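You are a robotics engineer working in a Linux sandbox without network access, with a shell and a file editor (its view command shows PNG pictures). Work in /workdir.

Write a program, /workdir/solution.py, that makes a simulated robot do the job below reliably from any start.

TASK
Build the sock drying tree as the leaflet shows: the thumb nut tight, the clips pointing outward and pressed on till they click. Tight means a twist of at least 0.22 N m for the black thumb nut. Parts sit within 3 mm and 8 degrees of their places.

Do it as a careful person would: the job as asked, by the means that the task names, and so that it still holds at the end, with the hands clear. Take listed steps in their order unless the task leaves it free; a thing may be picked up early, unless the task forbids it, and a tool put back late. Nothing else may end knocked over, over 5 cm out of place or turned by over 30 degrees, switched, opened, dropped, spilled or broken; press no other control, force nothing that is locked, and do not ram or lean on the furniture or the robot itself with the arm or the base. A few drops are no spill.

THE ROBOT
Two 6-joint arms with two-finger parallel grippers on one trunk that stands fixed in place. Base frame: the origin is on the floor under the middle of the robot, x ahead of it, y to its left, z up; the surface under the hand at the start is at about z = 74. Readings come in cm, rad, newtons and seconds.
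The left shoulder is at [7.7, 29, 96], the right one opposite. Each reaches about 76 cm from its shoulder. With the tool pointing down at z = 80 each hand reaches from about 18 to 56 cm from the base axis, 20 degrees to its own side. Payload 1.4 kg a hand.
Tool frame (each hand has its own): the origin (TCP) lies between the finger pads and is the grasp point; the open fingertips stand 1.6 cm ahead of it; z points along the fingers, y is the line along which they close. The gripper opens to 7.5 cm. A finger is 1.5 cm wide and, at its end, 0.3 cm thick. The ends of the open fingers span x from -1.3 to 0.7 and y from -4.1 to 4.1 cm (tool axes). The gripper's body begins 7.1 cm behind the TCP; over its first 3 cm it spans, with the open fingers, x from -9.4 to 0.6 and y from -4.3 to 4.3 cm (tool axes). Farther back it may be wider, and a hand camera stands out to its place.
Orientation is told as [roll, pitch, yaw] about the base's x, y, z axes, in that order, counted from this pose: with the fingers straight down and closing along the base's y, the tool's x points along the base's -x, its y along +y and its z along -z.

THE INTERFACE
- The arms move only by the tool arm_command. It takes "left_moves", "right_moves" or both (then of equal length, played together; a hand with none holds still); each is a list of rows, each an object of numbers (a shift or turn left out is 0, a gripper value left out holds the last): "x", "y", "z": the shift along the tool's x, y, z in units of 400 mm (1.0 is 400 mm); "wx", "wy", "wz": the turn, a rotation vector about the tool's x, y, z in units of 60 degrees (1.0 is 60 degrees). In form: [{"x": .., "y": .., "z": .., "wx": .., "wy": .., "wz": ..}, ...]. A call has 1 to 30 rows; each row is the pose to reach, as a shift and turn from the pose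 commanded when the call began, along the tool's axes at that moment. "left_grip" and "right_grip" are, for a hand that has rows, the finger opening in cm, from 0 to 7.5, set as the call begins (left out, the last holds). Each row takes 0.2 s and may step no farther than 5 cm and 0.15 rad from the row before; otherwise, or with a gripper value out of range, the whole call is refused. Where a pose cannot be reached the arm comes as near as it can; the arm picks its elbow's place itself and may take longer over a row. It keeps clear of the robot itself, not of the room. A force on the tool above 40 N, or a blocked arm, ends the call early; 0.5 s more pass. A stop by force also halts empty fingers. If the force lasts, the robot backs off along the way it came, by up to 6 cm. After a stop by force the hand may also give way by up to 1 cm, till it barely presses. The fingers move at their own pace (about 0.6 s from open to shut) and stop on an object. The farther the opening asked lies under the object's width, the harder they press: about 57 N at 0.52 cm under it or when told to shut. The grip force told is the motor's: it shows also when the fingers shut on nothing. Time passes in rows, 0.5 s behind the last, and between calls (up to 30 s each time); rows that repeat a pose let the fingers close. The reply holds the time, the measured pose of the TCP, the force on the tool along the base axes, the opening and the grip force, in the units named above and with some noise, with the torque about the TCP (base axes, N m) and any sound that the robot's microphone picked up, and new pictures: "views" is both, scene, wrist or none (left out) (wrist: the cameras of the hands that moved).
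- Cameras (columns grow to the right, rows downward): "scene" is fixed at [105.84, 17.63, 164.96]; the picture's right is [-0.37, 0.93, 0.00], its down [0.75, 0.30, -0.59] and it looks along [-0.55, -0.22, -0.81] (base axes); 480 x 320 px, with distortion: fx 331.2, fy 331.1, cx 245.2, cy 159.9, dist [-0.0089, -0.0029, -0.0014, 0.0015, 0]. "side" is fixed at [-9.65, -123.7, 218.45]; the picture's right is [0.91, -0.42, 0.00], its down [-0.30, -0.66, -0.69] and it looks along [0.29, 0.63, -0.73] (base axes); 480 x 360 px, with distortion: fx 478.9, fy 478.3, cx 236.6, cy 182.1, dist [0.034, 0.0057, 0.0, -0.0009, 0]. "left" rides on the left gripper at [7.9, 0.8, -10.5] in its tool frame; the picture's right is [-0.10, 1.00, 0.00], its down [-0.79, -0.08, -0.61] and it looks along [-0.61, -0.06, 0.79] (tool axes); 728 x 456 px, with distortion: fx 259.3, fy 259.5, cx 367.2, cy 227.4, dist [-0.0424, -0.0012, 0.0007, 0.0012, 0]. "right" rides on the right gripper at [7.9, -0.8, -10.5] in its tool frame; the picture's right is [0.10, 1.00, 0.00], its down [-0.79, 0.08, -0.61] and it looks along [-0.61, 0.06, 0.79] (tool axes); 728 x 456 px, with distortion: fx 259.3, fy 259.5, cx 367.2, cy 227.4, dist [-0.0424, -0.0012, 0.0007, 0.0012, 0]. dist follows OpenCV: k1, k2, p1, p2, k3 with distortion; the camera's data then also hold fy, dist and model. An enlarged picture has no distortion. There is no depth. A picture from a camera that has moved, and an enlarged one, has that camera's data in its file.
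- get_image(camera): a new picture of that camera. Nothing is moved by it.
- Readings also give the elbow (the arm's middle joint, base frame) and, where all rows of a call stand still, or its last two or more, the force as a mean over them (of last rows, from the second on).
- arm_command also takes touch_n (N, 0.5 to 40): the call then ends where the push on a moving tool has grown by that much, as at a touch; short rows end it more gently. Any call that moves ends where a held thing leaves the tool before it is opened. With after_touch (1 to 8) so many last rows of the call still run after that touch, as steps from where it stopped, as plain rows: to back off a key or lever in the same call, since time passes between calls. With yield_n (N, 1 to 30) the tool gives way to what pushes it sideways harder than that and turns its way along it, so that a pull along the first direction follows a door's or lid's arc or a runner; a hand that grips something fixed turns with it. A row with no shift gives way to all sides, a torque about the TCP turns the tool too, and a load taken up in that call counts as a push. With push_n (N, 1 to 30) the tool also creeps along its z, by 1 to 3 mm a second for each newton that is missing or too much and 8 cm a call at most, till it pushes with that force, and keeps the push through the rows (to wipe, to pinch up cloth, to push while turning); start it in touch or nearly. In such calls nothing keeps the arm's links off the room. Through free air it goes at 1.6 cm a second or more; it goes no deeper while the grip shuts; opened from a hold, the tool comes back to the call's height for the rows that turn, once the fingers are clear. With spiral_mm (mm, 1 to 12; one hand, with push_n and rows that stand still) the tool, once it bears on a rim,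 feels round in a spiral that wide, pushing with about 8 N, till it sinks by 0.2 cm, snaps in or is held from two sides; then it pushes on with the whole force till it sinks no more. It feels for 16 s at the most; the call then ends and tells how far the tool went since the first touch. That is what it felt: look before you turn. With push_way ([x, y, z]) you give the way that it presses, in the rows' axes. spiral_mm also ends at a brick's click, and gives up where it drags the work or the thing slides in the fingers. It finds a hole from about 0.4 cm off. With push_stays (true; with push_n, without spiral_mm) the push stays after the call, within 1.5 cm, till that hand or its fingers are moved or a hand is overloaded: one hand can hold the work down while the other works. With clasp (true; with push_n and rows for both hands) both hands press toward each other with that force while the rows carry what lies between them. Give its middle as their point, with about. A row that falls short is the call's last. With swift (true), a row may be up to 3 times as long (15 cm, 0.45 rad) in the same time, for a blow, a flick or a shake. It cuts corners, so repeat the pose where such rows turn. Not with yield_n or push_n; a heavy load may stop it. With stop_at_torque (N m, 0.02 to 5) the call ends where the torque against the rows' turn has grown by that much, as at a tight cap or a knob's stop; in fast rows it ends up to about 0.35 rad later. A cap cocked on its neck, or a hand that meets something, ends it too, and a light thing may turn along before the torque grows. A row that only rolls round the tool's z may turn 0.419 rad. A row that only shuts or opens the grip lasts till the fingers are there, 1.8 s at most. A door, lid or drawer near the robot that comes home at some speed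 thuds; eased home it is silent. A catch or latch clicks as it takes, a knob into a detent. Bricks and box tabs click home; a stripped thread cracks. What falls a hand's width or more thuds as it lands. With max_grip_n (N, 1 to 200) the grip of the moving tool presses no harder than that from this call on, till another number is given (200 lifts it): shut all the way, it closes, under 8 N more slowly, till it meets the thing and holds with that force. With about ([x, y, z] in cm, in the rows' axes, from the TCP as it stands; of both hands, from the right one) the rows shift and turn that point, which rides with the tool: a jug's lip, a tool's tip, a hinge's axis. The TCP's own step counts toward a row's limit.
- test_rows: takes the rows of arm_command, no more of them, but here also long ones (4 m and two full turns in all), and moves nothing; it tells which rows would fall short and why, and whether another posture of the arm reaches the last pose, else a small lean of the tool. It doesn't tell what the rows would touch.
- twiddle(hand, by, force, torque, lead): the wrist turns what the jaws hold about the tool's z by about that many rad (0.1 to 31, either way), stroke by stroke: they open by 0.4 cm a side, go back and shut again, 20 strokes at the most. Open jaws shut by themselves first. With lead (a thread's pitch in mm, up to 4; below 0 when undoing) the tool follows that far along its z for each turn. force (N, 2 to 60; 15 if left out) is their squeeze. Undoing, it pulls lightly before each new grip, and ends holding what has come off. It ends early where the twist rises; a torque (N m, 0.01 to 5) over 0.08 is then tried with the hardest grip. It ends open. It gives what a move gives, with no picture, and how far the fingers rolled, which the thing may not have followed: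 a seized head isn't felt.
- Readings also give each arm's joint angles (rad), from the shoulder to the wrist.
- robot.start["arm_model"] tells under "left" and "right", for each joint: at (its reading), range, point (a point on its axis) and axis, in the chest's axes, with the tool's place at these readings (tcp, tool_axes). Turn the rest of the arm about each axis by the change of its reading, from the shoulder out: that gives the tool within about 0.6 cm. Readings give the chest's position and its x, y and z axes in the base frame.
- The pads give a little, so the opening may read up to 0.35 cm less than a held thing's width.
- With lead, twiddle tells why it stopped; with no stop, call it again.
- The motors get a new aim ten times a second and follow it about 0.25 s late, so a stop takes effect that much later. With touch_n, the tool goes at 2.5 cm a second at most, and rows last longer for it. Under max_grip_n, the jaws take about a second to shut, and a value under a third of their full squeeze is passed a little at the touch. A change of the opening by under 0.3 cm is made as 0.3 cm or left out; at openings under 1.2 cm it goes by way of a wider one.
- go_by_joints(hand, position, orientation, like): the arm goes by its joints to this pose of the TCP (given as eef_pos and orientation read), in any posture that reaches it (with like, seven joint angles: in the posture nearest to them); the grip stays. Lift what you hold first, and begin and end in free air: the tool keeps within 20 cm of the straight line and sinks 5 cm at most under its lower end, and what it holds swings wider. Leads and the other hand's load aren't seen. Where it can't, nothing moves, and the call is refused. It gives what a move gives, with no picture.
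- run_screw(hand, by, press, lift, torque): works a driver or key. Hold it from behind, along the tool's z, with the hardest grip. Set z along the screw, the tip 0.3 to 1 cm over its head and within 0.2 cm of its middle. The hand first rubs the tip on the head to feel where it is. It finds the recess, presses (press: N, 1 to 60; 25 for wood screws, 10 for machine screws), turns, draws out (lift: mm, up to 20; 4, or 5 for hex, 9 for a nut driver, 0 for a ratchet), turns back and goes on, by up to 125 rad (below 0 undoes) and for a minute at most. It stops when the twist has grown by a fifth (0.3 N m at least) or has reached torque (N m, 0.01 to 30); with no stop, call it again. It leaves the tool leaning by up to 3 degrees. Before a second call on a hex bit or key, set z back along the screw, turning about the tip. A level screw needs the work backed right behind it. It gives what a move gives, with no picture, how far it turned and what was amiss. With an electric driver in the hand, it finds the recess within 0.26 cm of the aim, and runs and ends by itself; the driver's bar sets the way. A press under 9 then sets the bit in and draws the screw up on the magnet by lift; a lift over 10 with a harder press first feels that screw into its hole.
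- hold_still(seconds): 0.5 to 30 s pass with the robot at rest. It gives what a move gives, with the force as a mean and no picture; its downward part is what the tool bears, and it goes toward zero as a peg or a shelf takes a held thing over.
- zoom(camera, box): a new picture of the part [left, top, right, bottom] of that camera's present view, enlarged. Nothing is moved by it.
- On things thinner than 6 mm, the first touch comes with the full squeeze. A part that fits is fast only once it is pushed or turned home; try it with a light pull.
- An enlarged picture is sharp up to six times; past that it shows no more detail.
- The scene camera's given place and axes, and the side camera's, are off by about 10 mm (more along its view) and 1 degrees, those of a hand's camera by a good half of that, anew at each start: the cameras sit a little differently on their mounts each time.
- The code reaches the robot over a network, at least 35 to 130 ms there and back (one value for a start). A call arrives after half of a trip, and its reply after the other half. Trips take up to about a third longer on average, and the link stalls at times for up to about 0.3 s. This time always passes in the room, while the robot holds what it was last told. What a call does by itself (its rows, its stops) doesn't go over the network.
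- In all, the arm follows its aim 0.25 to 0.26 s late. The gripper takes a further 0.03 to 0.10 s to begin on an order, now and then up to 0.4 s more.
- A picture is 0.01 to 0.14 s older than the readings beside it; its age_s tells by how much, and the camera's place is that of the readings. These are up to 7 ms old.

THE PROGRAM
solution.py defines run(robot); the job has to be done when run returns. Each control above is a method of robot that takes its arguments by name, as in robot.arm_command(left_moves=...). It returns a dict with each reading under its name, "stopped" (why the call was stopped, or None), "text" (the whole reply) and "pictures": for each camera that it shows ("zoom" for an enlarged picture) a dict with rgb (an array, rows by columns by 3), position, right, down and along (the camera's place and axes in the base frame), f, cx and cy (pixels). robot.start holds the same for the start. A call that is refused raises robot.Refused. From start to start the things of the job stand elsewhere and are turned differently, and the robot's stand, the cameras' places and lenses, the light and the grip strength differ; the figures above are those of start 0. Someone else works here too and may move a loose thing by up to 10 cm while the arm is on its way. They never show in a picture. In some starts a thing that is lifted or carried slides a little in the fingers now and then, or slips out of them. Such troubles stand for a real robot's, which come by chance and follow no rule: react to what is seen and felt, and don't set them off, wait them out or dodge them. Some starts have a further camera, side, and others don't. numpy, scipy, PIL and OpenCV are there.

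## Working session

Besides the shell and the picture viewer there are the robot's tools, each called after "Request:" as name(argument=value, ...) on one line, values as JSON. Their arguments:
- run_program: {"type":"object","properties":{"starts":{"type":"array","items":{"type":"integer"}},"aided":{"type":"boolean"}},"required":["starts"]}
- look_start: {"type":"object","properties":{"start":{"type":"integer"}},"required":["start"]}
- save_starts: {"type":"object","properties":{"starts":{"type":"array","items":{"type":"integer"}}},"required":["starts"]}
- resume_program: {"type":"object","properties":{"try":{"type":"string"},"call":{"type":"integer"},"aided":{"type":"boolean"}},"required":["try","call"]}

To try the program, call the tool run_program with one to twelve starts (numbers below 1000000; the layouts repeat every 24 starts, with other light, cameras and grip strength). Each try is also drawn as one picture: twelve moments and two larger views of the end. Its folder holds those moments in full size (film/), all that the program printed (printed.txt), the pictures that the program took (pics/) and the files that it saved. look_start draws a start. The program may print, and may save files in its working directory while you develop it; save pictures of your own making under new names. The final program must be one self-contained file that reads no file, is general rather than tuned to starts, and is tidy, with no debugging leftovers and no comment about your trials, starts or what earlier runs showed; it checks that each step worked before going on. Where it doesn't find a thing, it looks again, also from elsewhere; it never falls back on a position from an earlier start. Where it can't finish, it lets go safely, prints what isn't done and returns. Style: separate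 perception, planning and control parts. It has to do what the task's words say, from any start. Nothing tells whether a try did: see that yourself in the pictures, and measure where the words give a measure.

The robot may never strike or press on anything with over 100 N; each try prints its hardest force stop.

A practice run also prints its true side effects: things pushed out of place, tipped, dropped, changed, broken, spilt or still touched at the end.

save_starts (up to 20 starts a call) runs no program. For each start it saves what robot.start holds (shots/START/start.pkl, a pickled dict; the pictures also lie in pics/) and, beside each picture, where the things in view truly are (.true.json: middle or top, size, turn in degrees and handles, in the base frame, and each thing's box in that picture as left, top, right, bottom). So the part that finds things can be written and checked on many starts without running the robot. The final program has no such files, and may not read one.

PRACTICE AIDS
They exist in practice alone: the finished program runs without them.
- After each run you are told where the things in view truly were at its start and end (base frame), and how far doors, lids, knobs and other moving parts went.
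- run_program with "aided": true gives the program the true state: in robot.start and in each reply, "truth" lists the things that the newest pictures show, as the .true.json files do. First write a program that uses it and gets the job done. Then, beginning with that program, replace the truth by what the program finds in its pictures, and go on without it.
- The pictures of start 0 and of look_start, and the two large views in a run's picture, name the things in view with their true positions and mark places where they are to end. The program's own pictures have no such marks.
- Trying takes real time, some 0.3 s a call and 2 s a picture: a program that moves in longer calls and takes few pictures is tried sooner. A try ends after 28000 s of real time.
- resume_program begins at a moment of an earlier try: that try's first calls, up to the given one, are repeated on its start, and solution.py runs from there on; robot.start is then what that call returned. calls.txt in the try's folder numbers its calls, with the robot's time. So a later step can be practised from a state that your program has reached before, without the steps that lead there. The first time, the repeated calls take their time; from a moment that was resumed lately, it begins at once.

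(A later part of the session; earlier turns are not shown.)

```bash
        position = shoulder(hand.side) * (1, 1, 0) + radius * heading(hand.side * bearing * DEG) + height * UP
        return tool_pose(position, hand.side * (bearing + yaw) * DEG, pitch * DEG, hand.side * roll * DEG)

    def travel(self, hand, tool, opening=None):
        if self.active not in (None, hand):
            self.park(self.active)
        self.active = hand
        if opening is not None and opening > hand.opening:
            hand.opening = opening
        way = self.planner.route(hand, hand.readings_for(tool))
        if way is None:
            raise Trouble(f"the {hand.name} hand found no free way")
        hand.travel(way, opening)

    def park(self, hand):
        self.active = hand
        self.travel(hand, self.lookout(hand, 35, 22, 103, 0, 0, 0))
        if not hand.aim_known:
            hand.reset_aim()
        self.active = None

    # ---- looking round

    def survey(self):
        shots = []
        for hand in self.hands:
            for k, lookout in enumerate(self.SURVEY):
                self.travel(hand, self.lookout(hand, *lookout), 7.5)
                picture = self.eyes.wide_picture(hand)
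                shots.append((hand, hand.q, picture))
                self.eyes.gains[hand.name] = colour_gain([shot[2] for shot in shots if shot[0] is hand])
                if k == 0:
                    self.eyes.sight_fingers(hand)
                    hand.grip(2.5)
                    self.eyes.sight_fingers(hand)
                    hand.grip(7.5)
                self.eyes.glance(hand, picture, again=3)
        self.eyes.map_table(shots)
        DEV.world(self)  # dev

    def build(self):
        for hand in self.hands:
            self.park(hand)
        self.survey()


def run(robot):
    DEV.begin(robot)  # dev
    Job(robot).build()
E
cat > dev/devtools.py <<'E'
import numpy as np, cv2, pickle, time, os, sys
np.set_printoptions(precision=2,suppress=True,linewidth=200)
class Dev:
    def __init__(s): s.n=0; s.k=0; s.f=None; s.G=None; s.truth=None; s.t0=time.time(); s.clock=0; s.moves=[]
    def begin(s,robot):
        os.makedirs('dbg',exist_ok=True); s.f=open('dbg/log.txt','w',buffering=1); s.robot=robot
    def call(s): s.n+=1
    def note(s,*a):
        if s.f: print(f'{s.n:4d}',*[round(float(x),3) if isinstance(x,(float,np.floating)) else x for x in a],file=s.f)
    def log(s,*a): s.note('##',*a)
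    def reply(s,hand,r):
        s.clock=r.get('clock',0)
        extra=[l for l in r['text'].split('\n') if not l.startswith(('left_','right_','chest','clock')) and 'joints allow' not in l and l.strip()]
        if extra or r['stopped']: s.log('reply',r['stopped'],extra)
    def follow(s,h,start,goal,sense):
        s.note('move',h.name[0],h.tool[:3,3],'want',(goal-start)[:]*1000 if np.abs(goal-start).max()<.1 else 'far','miss',np.round((h.q-goal)*1000,1),'F',h.force,'w',h.width)
        s.moves.append((s.n,h.name,start,goal,sense,h.q.copy(),h.aim.copy(),h.lag.copy()))
    def fit(s,name,view,shape,guess,spread,blockers,starts,fit):
        if not view or not fit: s.note('fit',name,'no view'); return
        G=s.G; d=G['between'](guess,fit.place); s.k+=1
        s.note('fit',s.k,name,'OK' if fit.good else 'BAD','seen %.1f out %.2f det %.2f col %.2f'%(fit.seen,fit.outline,fit.detail,fit.colour),'at',fit.place[:3,3],'yaw %.1f tilt %.1f'%(G['yaw_of'](fit.place)*57.3,G['tilt_of'](fit.place)*57.3),'d',d[:3]*10,d[3:]*57.3)
        if not s.f: return
        cv2.imwrite(f'dbg/f{s.k:03d}.jpg',s.draw(view,shape,fit.place,blockers,f'{s.k} {name} {fit.outline:.2f} {fit.detail:.2f} {fit.colour:.2f}'),[1,80])
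        pickle.dump(dict(n=s.n,name=name,lens=(view.place,view.focal,view.centre,view.bend),gain=view.gain,shape=s.key(shape),guess=guess,spread=spread,blockers=[(s.key(a),b) for a,b in blockers],starts=starts,place=fit.place),open(f'dbg/f{s.k:03d}.pkl','wb'))
    def key(s,shape):
        for k in s.G['KINDS']:
            if k.shape is shape: return k.name
        return float(2*np.abs(shape.corners[0][:,1]).min())
    def draw(s,view,shape,place,blockers,text):
        im=np.ascontiguousarray((np.clip(view.rgb,0,1)*255).astype(np.uint8)[:,:,::-1]); e=s.G['visible_edges'](view,shape,place,blockers)
        for u,o in zip(e.pixels,e.outline): cv2.circle(im,tuple(np.round(u*8).astype(int).tolist()),7,(255,0,255) if o else (255,255,0),-1,cv2.LINE_AA,3)
        cv2.putText(im,text,(4,445),0,.7,(0,255,255),2); return im
    def glance(s,view,covered,found):
        s.k+=1; s.note('glance',s.k,[k.name for k,_,_ in found])
        if not s.f: return
        im=np.ascontiguousarray((np.clip(view.rgb,0,1)*255).astype(np.uint8)[:,:,::-1]); cv2.drawContours(im,cv2.findContours(covered,0,1)[0],-1,(0,255,255),1)
        for k,u,y in found: cv2.putText(im,k.name[:4],tuple(u.astype(int).tolist()),0,.45,(255,0,255),1)
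        cv2.putText(im,str(s.k),(4,445),0,.7,(0,255,255),2); cv2.imwrite(f'dbg/f{s.k:03d}.jpg',im)
        pickle.dump(dict(n=s.n,name='glance',lens=(view.place,view.focal,view.centre,view.bend),gain=view.gain,covered=np.packbits(covered)),open(f'dbg/f{s.k:03d}.pkl','wb'))
    def hexagon(s,view,stand,yaws,scores,blockers):
        s.k+=1; s.note('hex',s.k,'best %.0f'%(yaws[scores.argmax()]*57.3),np.round(scores[::3],1))
        if view and s.f:
            im=np.ascontiguousarray((np.clip(view.rgb,0,1)*255).astype(np.uint8)[:,:,::-1]); cv2.imwrite(f'dbg/f{s.k:03d}.jpg',im)
            pickle.dump(dict(n=s.n,name='hex',lens=(view.place,view.focal,view.centre,view.bend),gain=view.gain,place=stand.place,blockers=[(s.key(a),b) for a,b in blockers]),open(f'dbg/f{s.k:03d}.pkl','wb'))
    def world(s,job):
        G=s.G; w=job.world
        for t in sorted(w.things,key=lambda t:t.kind.name):
            c={'arm':4.3,'clip':2.2}.get(t.kind.name,0); s.log('thing',t.kind.name,G['apply'](t.place,(c,0,0)),'yaw %.1f tilt %.1f'%(G['yaw_of'](t.place)*57.3,G['tilt_of'](t.place)*57.3),t.sightings,'mounted'*t.mounted)
        for h in job.hands: s.log('cal',h.name,w.errors[h.name][:12]*57.3,'mount',G['between'](h.given_mount,w.mounts[h.name])*[1,1,1,57,57,57],'lag',np.round(h.lag*1000,1).tolist())
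        if w.table:
            L=w.table.leaflet; s.log('leaflet',None if L is None else (L[:3,3],round(G['yaw_of'](L)*57.3)))
            im=cv2.cvtColor(np.clip(w.table.inland*20+(w.table.inland>0)*80,0,255).astype(np.uint8),8); P=lambda p:tuple(((p[:2]-w.table.ORIGIN)/w.table.CELL)[::-1].astype(int).tolist())
            for t in w.things:
                for p in G['apply'](t.place,t.kind.probes): cv2.circle(im,P(p),1,(0,0,255),-1)
            if L is not None: cv2.line(im,P(G['apply'](L,(0,21,0))),P(G['apply'](L,(0,-21,0))),(0,255,0),1)
            cv2.imwrite('dbg/map.png',im)
        s.log('time real %.0f cpu %.0f sim %.0f'%(time.time()-s.t0,time.process_time(),s.clock)); pickle.dump(s.moves,open('dbg/moves.pkl','wb'))
DEV=Dev()
E
cat > build.py <<'E'
#!/usr/bin/env python3
import sys,glob,re
final='final' in sys.argv
text=''.join(open(f).read() for f in sorted(glob.glob('/workdir/src/*.py')))
if final:
    text=''.join(l for l in text.splitlines(True) if not l.rstrip().endswith('# dev'))
else:
    text=text.replace('import itertools\n','import itertools\nimport sys; sys.path.insert(0,"/workdir/dev")\nfrom devtools import DEV; DEV.G=globals()\n',1)
open('/workdir/solution.py','w').write(text)
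if not final: open('/workdir/dev/sol.py','w').write(text)
compile(text,'solution.py','exec')
E
chmod +x build.py
python3 - <<'E'
import re
p='/workdir/src/e_vision.py'; t=open(p).read()
t=t.replace('''        super().__init__(picture, place)
''','''        super().__init__(picture, place)
        self.gain = gain  # dev
''');open(p,'w').write(t)
E
./build.py; cd dev; python3 - <<'E'
from sol import *
import time
q=np.array([.3,.4,1.6,.9,.2,-.5]); print(posture(forward(q,1),1))
import pickle; st=pickle.load(open('/workdir/shots/0/start.pkl','rb'))
class R: start=st
j=Job(R); print(j.hands[0].q, st['left_joint angles'], j.world.mounts['left'])
for h in j.hands:
    for l in j.SURVEY+((35,22,103,0,0,0),):
        T=j.lookout(h,*l); print(h.name,l,j.planner.strain(h,T),j.planner.clearance(T[None],j.planner.balls(h,7.5),j.planner.obstacles(h)),posture(T,h.side))
    t=time.time(); print(j.planner.route(h,h.readings_for(T)),time.time()-t)
print(len(hand_balls(3.0,1)),[len(k.probes) for k in KINDS],[len(grasps_of(k)) for k in KINDS], weight_torques(q,1))
E
```

```text
[ 0.3  0.4  1.6  0.9  0.2 -0.5]
[-0.54  0.27  1.58  1.29 -0.01 -0.54] [0.541, 0.269, 0.0, 1.581, 1.288, 1.562, 0.539] [[ -0.1   -0.79  -0.61   7.86]
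 [  1.    -0.08  -0.06   0.76]
 [ -0.    -0.61   0.79 -10.45]
 [  0.     0.     0.     1.  ]]
left (-25, 33, 103, 0, 8, 0) 1.7907324073593966 [9.11] [-0.44  0.29  1.28  1.44 -0.   -0.  ]
left (-22, 42, 105, 10, 28, 8) 0.049747807284033316 [10.53] [-0.46  0.36  1.14  1.18  0.24 -0.16]
left (15, 42, 105, -15, 28, -8) 0.14495722603747557 [10.53] [ 0.35  0.38  1.11  1.22 -0.28  0.25]
left (20, 33, 102, 15, 5, 0) inf [8.13] [ 0.37  0.33  1.27  1.46  0.02 -0.24]
left (0, 35, 100, 60, 5, 8) inf [5.58] [ 0.04  0.49  1.13  1.59  0.15 -1.01]
left (-20, 36, 100, -60, 8, -10) inf [5.43] [-0.36  0.54  1.05  1.63 -0.21  1.04]
left (35, 22, 103, 0, 0, 0) inf [9.18] [ 0.61 -0.01  1.64  1.51  0.    0.  ]
[array([-0.54,  0.27,  1.58,  1.29, -0.01, -0.54]), array([ 0.61, -0.02,  1.64,  1.51,  0.  ,  0.  ])] 0.002615213394165039
right (-25, 33, 103, 0, 8, 0) 1.7907324073593966 [9.11] [0.44 0.29 1.28 1.44 0.   0.  ]
right (-22, 42, 105, 10, 28, 8) 0.049747807284033316 [10.53] [ 0.46  0.36  1.14  1.18 -0.24  0.16]
right (15, 42, 105, -15, 28, -8) 0.14495722603747557 [10.53] [-0.35  0.38  1.11  1.22  0.28 -0.25]
right (20, 33, 102, 15, 5, 0) inf [8.13] [-0.37  0.33  1.27  1.46 -0.02  0.24]
right (0, 35, 100, 60, 5, 8) inf [5.58] [-0.04  0.49  1.13  1.59 -0.15  1.01]
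right (-20, 36, 100, -60, 8, -10) inf [5.43] [ 0.36  0.54  1.05  1.63  0.21 -1.04]
right (35, 22, 103, 0, 0, 0) inf [9.18] [-0.61 -0.01  1.64  1.51  0.    0.  ]
[array([-0.56,  0.11,  1.56,  1.47, -0.01, -0.56]), array([-0.61, -0.02,  1.64,  1.51, -0.  ,  0.  ])] 0.0017838478088378906
75 [60, 60, 60, 42, 37, 23, 28] [264, 552, 264, 188, 264, 264, 164] [ 0.    8.86  5.48  0.4  -0.1  -0.  ]
```

```bash
cd /workdir; ls; wc -l src/*.py dev/*.py; cat build.py; cat src/a_geom.py src/b_shape.py
```

```text
build.py
dev
m0.png
m1.png
pics
runs
shots
solution.py
src
start0
v.png
v2.png
   113 src/a_geom.py
   106 src/b_shape.py
   180 src/c_parts.py
   109 src/d_robot.py
   330 src/e_vision.py
   105 src/f_world.py
   185 src/g_eyes.py
   273 src/h_plan.py
   170 src/i_hand.py
    71 src/j_job.py
    58 dev/devtools.py
    88 dev/fit0.py
    18 dev/kin0.py
    52 dev/lib0.py
    15 dev/mont.py
    63 dev/pmodels.py
  1644 dev/sol.py
    24 dev/t_beam.py
    24 dev/t_err.py
    39 dev/t_err2.py
    41 dev/t_err3.py
    38 dev/t_fing.py
    17 dev/t_grip.py
    15 dev/t_hub.py
    25 dev/t_k.py
    17 dev/t_parts.py
    33 dev/t_stand.py
    14 dev/t_tri.py
  3867 total
#!/usr/bin/env python3
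import sys,glob,re
final='final' in sys.argv
text=''.join(open(f).read() for f in sorted(glob.glob('/workdir/src/*.py')))
if final:
    text=''.join(l for l in text.splitlines(True) if not l.rstrip().endswith('# dev'))
else:
    text=text.replace('import itertools\n','import itertools\nimport sys; sys.path.insert(0,"/workdir/dev")\nfrom devtools import DEV; DEV.G=globals()\n',1)
open('/workdir/solution.py','w').write(text)
if not final: open('/workdir/dev/sol.py','w').write(text)
compile(text,'solution.py','exec')
"""Builds the sock drying tree: drip collar, hub, six arms, clamp collar, thumb nut, six clips.

Lengths are in cm, angles in rad, poses are 4 x 4 matrices in the base frame.
"""
import itertools
import math
from dataclasses import dataclass
from functools import cached_property, lru_cache

import cv2
import numpy as np
from scipy.ndimage import binary_fill_holes, gaussian_filter1d
from scipy.sparse.csgraph import dijkstra
from scipy.spatial import ConvexHull
from scipy.spatial.transform import Rotation

# ======================================================================================
# Geometry
# ======================================================================================

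DEG = math.pi / 180
UP = np.array([0.0, 0.0, 1.0])
TABLE = 74.0
FINGERS_DOWN = np.diag([-1.0, 1.0, -1.0, 1.0])


def pose(position=(0, 0, 0), turn=(0, 0, 0)):
    """A pose from a position and a rotation vector."""
    T = np.eye(4)
    T[:3, :3] = cv2.Rodrigues(np.array(turn, float))[0]
    T[:3, 3] = position
    return T


def upright(position, yaw=0.0):
    return pose(position, (0, 0, yaw))


def tool_pose(position, yaw=0.0, pitch=0.0, roll=0.0):
    """The fingers point down, and with a positive pitch also along the heading `yaw`."""
    return upright(position, yaw) @ pose(turn=(roll, 0, 0)) @ pose(turn=(0, -pitch, 0)) @ FINGERS_DOWN


def inverse(T):
    out = np.eye(4)
    out[:3, :3] = T[:3, :3].T
    out[:3, 3] = -T[:3, :3].T @ T[:3, 3]
    return out


def apply(T, points):
    return np.asarray(points, float) @ T[:3, :3].T + T[:3, 3]


def shifted(T, shift):
    out = T.copy()
    out[..., :3, 3] += shift
    return out


def turn_of(T):
    return Rotation.from_matrix(T[:3, :3]).as_rotvec()


def between(A, B):
    """Shift and turn, along the parent's axes, that lead from pose A to pose B."""
    return np.r_[B[:3, 3] - A[:3, 3], turn_of(B[:3, :3] @ A[:3, :3].T)]


def nudged(T, step):
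    """The pose after a shift and a turn about its own origin, along the parent's axes."""
    out = pose(T[:3, 3] + step[:3], step[3:])
    out[:3, :3] = out[:3, :3] @ T[:3, :3]
    return out


def turned_about(T, point, turn):
    """The pose after a turn, along the parent's axes, about a point given in its own frame."""
    out = nudged(T, np.r_[0, 0, 0, turn])
    return shifted(out, apply(T, point) - apply(out, point))


def spread_of(T, shifts, turns):
    """Covariance of a pose whose standard deviations are given along the axes of T."""
    axes = np.kron(np.eye(2), T[:3, :3])
    return axes @ np.diag(np.r_[shifts, turns] ** 2) @ axes.T


def yaw_of(T):
    return math.atan2(T[1, 0] - T[0, 1], T[0, 0] + T[1, 1])


def tilt_of(T):
    return math.acos(min(1.0, max(-1.0, T[2, 2])))


def wrap(angle, period=2 * math.pi):
    return (angle + period / 2) % period - period / 2


def heading(angle):
    return np.array([math.cos(angle), math.sin(angle), 0.0])


def norm(v):
    return float(np.linalg.norm(v))


def apart(a, b):
    """Level distance of two points."""
    return math.hypot(a[0] - b[0], a[1] - b[1])


class Shape:
    """The edges that a camera sees of a thing, and the solids that hide what is behind them."""

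    def __init__(self, colour, spacing, coloured_up_to=math.inf):
        self.colour, self.spacing, self.coloured_up_to = colour, spacing, coloured_up_to
        self.points, self.tangents = np.zeros((0, 3)), np.zeros((0, 3))
        self.flanks = np.zeros((0, 4))      # x, y, z, radius: where round faces show an outline
        self.cylinders = []                 # x, y, radius, bottom, top
        self.hulls = []                     # face equations of convex solids
        self.corners = []                   # corner points of every solid

    def _add(self, points, tangents):
        self.points = np.vstack([self.points, points])
        self.tangents = np.vstack([self.tangents, tangents])

    def _shares(self, length, least=1):
        count = max(least, round(length / self.spacing))
        return (np.arange(count) + 0.5) / count

    def line(self, a, b):
        span = np.subtract(b, a)
        shares = self._shares(norm(span))
        self._add(np.array(a) + shares[:, None] * span, np.tile(span / norm(span), (len(shares), 1)))

    def path(self, corners, closed=False):
        for k in range(0 if closed else 1, len(corners)):
            self.line(corners[k - 1], corners[k])

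    def ring(self, radius, z, at=(0, 0), gap=0.0):
        """A level circle, left open by `gap` to both sides of the x axis."""
        angle = gap + 2 * (math.pi - gap) * self._shares(2 * (math.pi - gap) * radius, 10)
        c, s, zero = np.cos(angle), np.sin(angle), np.zeros_like(angle)
        self._add(np.c_[at[0] + radius * c, at[1] + radius * s, z + zero], np.c_[-s, c, zero])

    def cylinder(self, radius, z0, z1, at=(0, 0)):
        self.cylinders.append((*at, radius, z0, z1))
        self.corners.append(np.array([radius * heading(k * 10 * DEG) + (*at, z) for k in range(36) for z in (z0, z1)]))

    def rod(self, radius, z0, z1, at=(0, 0)):
        """A cylinder whose flanks count as edges."""
        self.flanks = np.vstack([self.flanks, [(*at, z0 + s * (z1 - z0), radius) for s in self._shares(z1 - z0)]])
        self.cylinder(radius, z0, z1, at)

    def hull(self, corners):
        self.hulls.append(np.unique(ConvexHull(corners).equations.round(6), axis=0))
        self.corners.append(np.array(corners, float))

    def prism(self, outline, z0, z1):
        self.hull([(x, y, z) for x, y, *_ in outline for z in (z0, z1)])

    @cached_property
    def bounds(self):
        """Middle and radius of a ball round the shape."""
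        corners = np.vstack(self.corners)
        middle = (corners.min(0) + corners.max(0)) / 2
        return middle, np.linalg.norm(corners - middle, axis=1).max()

    def edges(self, eye):
        """Points and tangents of all edges and outlines for a camera at `eye`."""
        x, y, z, radius = self.flanks.T
        towards = np.arctan2(eye[1] - y, eye[0] - x)
        spread = np.arccos(np.minimum(radius / (np.hypot(eye[0] - x, eye[1] - y) + 1e-9), 1))
        outlines = [np.c_[x + radius * np.cos(a), y + radius * np.sin(a), z] for a in (towards + spread, towards - spread)]
        return np.vstack([self.points, *outlines]), np.vstack([self.tangents, np.tile(UP, (2 * len(x), 1))])

    def hides(self, eye, targets, grow):
        """Which of the targets lie in or behind the solids, these grown by a margin."""
        rays = targets - eye
        rays = np.where(np.abs(rays) < 1e-9, 1e-9, rays)
        hidden = np.zeros(len(rays), bool)
        for x, y, radius, z0, z1 in self.cylinders:
            offset = eye[:2] - (x, y)
            a, b = (rays[:, :2] ** 2).sum(1), rays[:, :2] @ offset
            square = b * b - a * (offset @ offset - (radius + grow) ** 2)
            root = np.sqrt(np.maximum(square, 0))
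            t0, t1 = (z0 - grow - eye[2]) / rays[:, 2], (z1 + grow - eye[2]) / rays[:, 2]
            enter = np.maximum((-b - root) / a, np.minimum(t0, t1))
            leave = np.minimum((-b + root) / a, np.maximum(t0, t1))
            hidden |= (square > 0) & (enter < leave) & (leave > 0) & (enter < 1)
        for faces in self.hulls:
            rate = rays @ faces[:, :3].T
            t = -(faces[:, :3] @ eye + faces[:, 3] - grow) / np.where(rate == 0, 1e-12, rate)
            enter, leave = np.where(rate < 0, t, -np.inf).max(1), np.where(rate >= 0, t, np.inf).min(1)
            hidden |= (enter < leave) & (leave > 0) & (enter < 1)
        return hidden


def hexagon(across_flats, z):
    return [across_flats / math.sqrt(3) * heading((30 + 60 * k) * DEG) + z * UP for k in range(6)]


def block(place, z0, z1, radius=0.0, half_length=0.0, half_width=0.0):
    """An obstacle: a rectangle with rounded corners, drawn out along the z axis of its place."""
    return np.r_[inverse(place @ pose((0, 0, (z0 + z1) / 2)))[:3].ravel(), half_length, half_width, radius, (z1 - z0) / 2]


def distances(points, blocks):
    """Signed distance of each point from each block."""
    blocks = np.asarray(blocks, np.float32)
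    points = np.concatenate([points, np.ones_like(points[..., :1])], -1).astype(np.float32)
    x, y, z = (np.abs(points @ blocks[:, k:k + 4].T) for k in (0, 4, 8))
    x, y, z = x - blocks[:, 12], y - blocks[:, 13], z - blocks[:, 15]
    flat = np.sqrt(np.maximum(x, 0) ** 2 + np.maximum(y, 0) ** 2) + np.minimum(np.maximum(x, y), 0) - blocks[:, 14]
    return np.sqrt(np.maximum(flat, 0) ** 2 + np.maximum(z, 0) ** 2) + np.minimum(np.maximum(flat, z), 0)
```

```bash
cd /workdir; cat src/c_parts.py src/d_robot.py
```

```text
# ======================================================================================
# The parts of the kit. Each has its origin at the foot of its bore, with z up.
# ======================================================================================

BASE_TOP, POST_TOP, HEX_TOP, STUD_TOP = 1.8, 12.0, 16.0, 18.2       # on the stand
DISC_TOP, PIN_RADIUS, PIN_TOP, SLEEVE_TOP = 0.6, 1.9, 1.89, 4.2     # on the hub
ARM_HEIGHT, PEG_AT, LEDGE_TOP, PEG_TOP = 1.4, 8.51, 0.436, 1.378    # on an arm
LEAFLET_WIDTH, LEAFLET_HEIGHT, LEAFLET_LEAN = 42.0, 32.0, 27 * DEG


def stand_shape():
    shape = Shape("grey", 0.3, coloured_up_to=BASE_TOP - 0.01)
    shape.ring(7.9, 0.08)
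    shape.ring(7.87, 1.735)
    shape.rod(8.0, 0.3, 1.55)
    shape.cylinder(7.87, 0.08, 1.735)
    shape.spacing = 0.2
    shape.rod(0.785, BASE_TOP, POST_TOP)
    shape.ring(0.785, BASE_TOP + 0.03)
    shape.ring(0.785, POST_TOP)
    shape.cylinder(0.55, POST_TOP, HEX_TOP)
    shape.rod(0.29, HEX_TOP + 0.1, STUD_TOP - 0.15)
    shape.ring(0.18, STUD_TOP)
    return shape


def drip_shape():
    shape = Shape("white", 0.3)
    section = ((6.15, 1.22), (5.885, 1.22), (5.88, 0.0), (5.59, 0.42))
    for radius, z in section:
        shape.ring(radius, z)
    for k in range(20):
        shape.hull([r * heading(a * 18 * DEG) + z * UP for a in (k, k + 1) for r, z in section])
    shape.cylinder(5.88, 0, 0.42)
    shape.spacing = 0.2
    shape.rod(1.49, 0.42, 3.0)
    for radius, z in ((1.49, 3.0), (0.835, 3.0), (1.49, 0.42)):
        shape.ring(radius, z)
    return shape


def hub_shape():
    shape = Shape("yellow", 0.3)
    shape.ring(6.6, 0.49)
    shape.ring(6.6, 0.05)
    shape.rod(6.6, 0.05, 0.49)
    shape.cylinder(6.3, 0, DISC_TOP)
    shape.rod(1.0, DISC_TOP, SLEEVE_TOP - 0.11)
    shape.ring(1.0, SLEEVE_TOP - 0.11)
    shape.path(hexagon(1.05, SLEEVE_TOP), closed=True)
    wedge = ((2.785, -0.805, 0), (3.607, -1.293, 0), (3.607, 1.293, 0), (2.785, 0.805, 0))
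    for k in range(6):
        outline = apply(upright((0, 0, 0), (30 + 60 * k) * DEG), wedge)
        shape.path(outline + 1.56 * UP, closed=True)
        shape.path(outline + DISC_TOP * UP, closed=True)
        shape.prism(outline, DISC_TOP, 1.56)
        pin = PIN_RADIUS * heading(60 * k * DEG)[:2]
        shape.ring(0.2, PIN_TOP, pin)
        shape.cylinder(0.2, DISC_TOP, PIN_TOP, pin)
    return shape


def arm_shape():
    shape = Shape("green", 0.12)
    half, end = 0.58, 9.29
    top = ((0.5, 1.35), (3.0, 1.357), (4.4, 1.331), (5.8, 1.202), (7.58, 1.047))
    shape.ring(0.71, 1.343, gap=0.95)
    shape.ring(0.71, 0, gap=0.95)
    shape.ring(0.338, 1.31)
    shape.rod(0.71, 0, 1.31)
    step = (top[-1], (top[-1][0], LEDGE_TOP), (end, LEDGE_TOP), (end, 0))
    for y in (half, -half):
        shape.path([(x, y, z) for x, z in top + step[1:] + ((0.5, 0),)])
    for x, z in step:
        shape.line((x, half, z), (x, -half, z))
    for near, far in zip(top, top[1:]):
        shape.hull([(x, y, share * z) for y in (half, -half) for x, z in (near, far) for share in (0, 1)])
    shape.prism([(x, y) for x in (7.5, end) for y in (half, -half)], 0, LEDGE_TOP)
    shape.rod(0.25, LEDGE_TOP, PEG_TOP - 0.08, (PEG_AT, 0))
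    shape.ring(0.168, PEG_TOP, (PEG_AT, 0))
    return shape


def clamp_shape():
    shape = Shape("blue", 0.15)
    shape.rod(2.8, 0, 0.39)
    shape.rod(1.5, 0.39, 2.4)
    for radius, z in ((2.8, 0), (2.8, 0.39), (1.5, 0.39), (1.5, 2.4), (1.047, 2.4)):
        shape.ring(radius, z)
    return shape


def nut_shape():
    shape = Shape("dark", 0.1)
    shape.ring(1.536, 2.285)
    shape.ring(1.52, 0.05)
    shape.rod(1.6, 0.25, 2.0)
    shape.cylinder(1.52, 0.05, 2.285)
    return shape


def clip_shape():
    shape = Shape("orange", 0.08)
    top = 1.157
    shape.ring(0.665, 1.14, gap=0.9)
    shape.ring(0.665, 0, gap=0.9)
    shape.ring(0.294, 1.11)
    shape.rod(0.665, 0, 1.11)
    side = [(0.45, 0.594), (3.64, 0.70), (5.03, 0.30)]
    outline = side + [(x, -y) for x, y in reversed(side)]
    for z in (0, top):
        shape.path([(x, y, z) for x, y in outline])
    for x, y in outline[1:-1]:
        shape.line((x, y, 0), (x, y, top))
    shape.prism(outline, 0, top - 0.01)
    shape.path([(2.2, 0.1, top), (0.674, 0.1, top), (0.674, -0.1, top), (2.2, -0.1, top)])
    for sign in (1, -1):
        shape.path([(2.89, sign * 0.1, top), (3.125, sign * 0.335, top), (3.4, sign * 0.06, top)])
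    return shape


@dataclass(eq=False)
class Kind:
    name: str
    shape: Shape
    count: int
    period: float           # the turn after which it looks the same; 0 for a round part
    length: float           # seen from above
    middle: tuple           # of its coloured body
    solids: tuple           # for keeping clear: x from, x to, radius, top

    def blocks(self, place):
        return [block(place @ pose(((x0 + x1) / 2, 0, 0)), 0, top, radius, (x1 - x0) / 2) for x0, x1, radius, top in self.solids]

    @cached_property
    def probes(self):
        """A few points, spread evenly over its edges."""
        points = self.shape.points
        chosen, gap = [0], np.linalg.norm(points - points[0], axis=1)
        while gap.max() > 0.7 and len(chosen) < 60:
            chosen.append(gap.argmax())
            gap = np.minimum(gap, np.linalg.norm(points - points[chosen[-1]], axis=1))
        return points[chosen]


STAND = Kind("stand", stand_shape(), 1, 0, 16.0, (0, 0, 1.2),
             ((0, 0, 8, BASE_TOP), (0, 0, 0.8, POST_TOP), (0, 0, 0.58, HEX_TOP), (0, 0, 0.3, STUD_TOP)))
DRIP = Kind("drip collar", drip_shape(), 1, 0, 12.3, (0, 0, 0.7), ((0, 0, 6.15, 1.22), (0, 0, 1.5, 3.0)))
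HUB = Kind("hub", hub_shape(), 1, 60 * DEG, 13.2, (0, 0, 0.4),
           ((0, 0, 6.6, DISC_TOP), (0, 0, 3.85, 1.56), (0, 0, 2.2, PIN_TOP), (0, 0, 1.0, SLEEVE_TOP)))
ARM = Kind("arm", arm_shape(), 6, 360 * DEG, 10.0, (4.1, 0, 0.7), ((0, 8.7, 0.65, ARM_HEIGHT),))
CLAMP = Kind("clamp collar", clamp_shape(), 1, 0, 5.6, (0, 0, 0.6), ((0, 0, 2.8, 0.4), (0, 0, 1.5, 2.4)))
NUT = Kind("thumb nut", nut_shape(), 1, 0, 3.2, (0, 0, 1.15), ((0, 0, 1.6, 2.3),))
CLIP = Kind("clip", clip_shape(), 6, 360 * DEG, 5.7, (2.1, 0, 0.6), ((0, 4.4, 0.68, 1.2),))
KINDS = (STAND, DRIP, HUB, ARM, CLAMP, NUT, CLIP)


def hub_seat(stand, hex_yaw):
    return upright(apply(stand, POST_TOP * UP), hex_yaw)


def arm_seat(hub, slot):
    return hub @ upright((0, 0, DISC_TOP), slot * 60 * DEG) @ pose((PIN_RADIUS, 0, 0))


def clamp_seat(hub):
    return hub @ pose((0, 0, DISC_TOP + ARM_HEIGHT))


def clip_seat(arm):
    return arm @ pose((PEG_AT, 0, LEDGE_TOP))


def leaflet_blocks(foot):
    """The board and its easel, from the middle of its lower edge, with x pointing behind it."""
    board = foot @ pose(turn=(0, LEAFLET_LEAN, 0)) @ pose((5, 0, 0))
    return [block(board, 0, LEAFLET_HEIGHT + 1, 0, 5.3, LEAFLET_WIDTH / 2 + 1),
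            block(foot @ pose((11, 0, 0)), 0, 8, 0, 7, LEAFLET_WIDTH / 2 + 1)]


# ======================================================================================
# The robot's build: kinematics, and the hand's shape for seeing and for keeping clear
# ======================================================================================

SIDES = {"left": 1, "right": -1}
SHOULDER = np.array([6.0, 30.0, 96.0])
SHOULDER_OFFSET, UPPER_ARM, FOREARM, WRIST, ELBOW_BEND = 2.0, 26.4, 25.22, 7.39, 0.2402
TOOL_OFFSET = np.array([4.4, 0.0, 16.63])
JOINT_LOW = np.array([-2.58, -1.536, 0.42, -1.536, -1.536, -2.059])
JOINT_HIGH = np.array([2.58, 2.059, 3.054, 1.536, 1.536, 2.059])
JOINT_AXES = ((2, 1), (1, 1), (1, 1), (1, 1), (0, -1), (2, 1))      # axis of the link's frame, sense
STIFFNESS = np.array([80.0, 75.0, 80.0, 14.0, 10.0, 10.0])          # N m a rad
FRICTION_LAG = np.array([4, 11, 9, 6, 5, 5]) * 1e-3                 # first guess, in rad
LINK_WEIGHTS = ((1, (0, 0, 13), 15.0), (2, (0, 0, 12.6), 10.0), (4, (0, 0, 0), 8.5), (6, (-4.4, 0, -9), 7.0))
SHOULDER_BEAM = block(pose((5.3, 0, 0)), 83, 89, 0, 12, 42)
TRUNK = block(pose((0, 0, 0)), 0, 160, 7)

FINGER_FRONT, FINGER_TIP = 0.62, 1.62
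FINGER_SECTIONS = ((FINGER_TIP, -0.55, 0.3), (0.38, -1.67, 0.505), (-1.06, -2.55, 0.754), (-4.96, -5.75, 2.38),
                   (-7.1, -9.4, 2.8))                               # z, x of the back, thickness


def shoulder(side):
    return SHOULDER * (1, side, 1)


def link_frames(q, side):
    """Frames of the six joints and of the tool, for one posture or an array of them."""
    q = np.asarray(q, float) + (0, 0, -ELBOW_BEND, ELBOW_BEND, 0, 0)
    origins = (shoulder(side), (SHOULDER_OFFSET, 0, 0), UPPER_ARM * UP, FOREARM * UP, WRIST * UP, (0, 0, 0))
    frames, frame = [], np.eye(4)
    for k, (axis, sense) in enumerate(JOINT_AXES):
        step = np.broadcast_to(pose(origins[k]), q.shape[:-1] + (4, 4)).copy()
        i, j, angle = (axis + 1) % 3, (axis + 2) % 3, sense * q[..., k]
        step[..., i, i] = step[..., j, j] = np.cos(angle)
        step[..., j, i], step[..., i, j] = np.sin(angle), -np.sin(angle)
        frame = frame @ step
        frames.append(frame)
    return frames + [frame @ pose(TOOL_OFFSET)]


def forward(q, side):
    return link_frames(q, side)[-1]


def posture(tool, side):
    """Joint angles for one tool pose or an array of them; NaN where the arm is too short."""
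    x, z = tool[..., :3, 0], tool[..., :3, 2]
    wrist = tool[..., :3, 3] - tool[..., :3, :3] @ TOOL_OFFSET - shoulder(side)
    swing = np.arctan2(wrist[..., 1], wrist[..., 0])
    out = np.stack([np.cos(swing), np.sin(swing), 0 * swing], -1)
    pitch = np.arctan2((z * out).sum(-1), z[..., 2]) % (2 * math.pi)
    ahead = (wrist * out).sum(-1) - SHOULDER_OFFSET - WRIST * np.sin(pitch)
    above = wrist[..., 2] - WRIST * np.cos(pitch)
    cosine = (ahead ** 2 + above ** 2 - UPPER_ARM ** 2 - FOREARM ** 2) / (2 * UPPER_ARM * FOREARM)
    bend = np.arccos(np.where(np.abs(cosine) < 1, cosine, np.nan))
    lean = np.arctan2(ahead, above) - np.arctan2(FOREARM * np.sin(bend), UPPER_ARM + FOREARM * np.cos(bend))
    sideways = np.arcsin(np.clip((z * np.cross(UP, out)).sum(-1), -1, 1))
    x_unrolled = out * np.cos(pitch)[..., None] - UP * np.sin(pitch)[..., None]
    roll = np.arctan2((x * np.cross(z, x_unrolled)).sum(-1), (x * x_unrolled).sum(-1))
    return np.stack([swing, lean, bend + ELBOW_BEND, pitch - lean - bend - ELBOW_BEND, sideways, roll], -1)


def jacobian(q, side, point):
    """How a point that rides with the tool shifts and turns with each joint."""
    frames = link_frames(q, side)
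    axes = np.array([sense * frame[:3, axis] for frame, (axis, sense) in zip(frames, JOINT_AXES)])
    levers = point - np.array([frame[:3, 3] for frame in frames[:6]])
    return np.vstack([np.cross(axes, levers).T, axes.T])


def weight_torques(q, side):
    frames, torques = link_frames(q, side), np.zeros(6)
    for link, centre, weight in LINK_WEIGHTS:
        torques -= weight / 100 * jacobian(q, side, apply(frames[link], centre))[2] * (np.arange(6) <= link)
    return torques


@lru_cache(maxsize=32)
def hand_shape(opening):
    shape = Shape("dark", 0.12)
    for sign in (1, -1):
        slices = [[(x, sign * (opening / 2 + y), z) for x in (FINGER_FRONT, back) for y in (thickness, 0)]
                  for z, back, thickness in FINGER_SECTIONS]
        for low, high in zip(slices, slices[1:]):
            shape.hull(low + high)
        shape.path([corners[0] for corners in slices[:4]])
        shape.path([corners[3] for corners in slices[:3]])
        shape.line(*[(FINGER_FRONT, sign * (opening / 2 + y), FINGER_TIP) for y in (0.02, 0.22)])
    shape.prism([(x, y) for x in (-9.4, 0.7) for y in (-6.5, 6.5)], -18, -5.7)
    return shape


@lru_cache(maxsize=32)
def hand_balls(opening, side):
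    """Centres and radii of balls that cover the hand and its camera, in the tool frame."""
    balls = []
    z, back, thickness = np.array(FINGER_SECTIONS[::-1]).T
    for level in (FINGER_TIP, 0.7, -0.5, -1.8, -3.1, -4.4, -5.7):
        rear, outer = np.interp(level, z, back), np.interp(level, z, thickness)
        for x in np.linspace(rear, FINGER_FRONT, 2 + int(-rear / 1.5)):
            balls += [(x, sign * (opening / 2 + outer), level, 0.0) for sign in (1, -1)]
    wide = max(3.2, opening / 2 + 1.3)
    balls += [(x, y, -8.4, 1.8) for x in (-0.6, -3.1, -5.6, -8.1) for y in np.linspace(-wide, wide, 4)]
    balls += [(-4.4, 0, -11.5, 3.8), (-4.4, 0, -16.6, 5.0), (-4.4, 0, -21, 9.5)]
    balls += [(x, 0.5 * side, -12.2, 1.5) for x in (0.5, 2.8, 5.1)] + [(8.5, 0.8 * side, -11.3, 2.4)]
    return np.array(balls)
```

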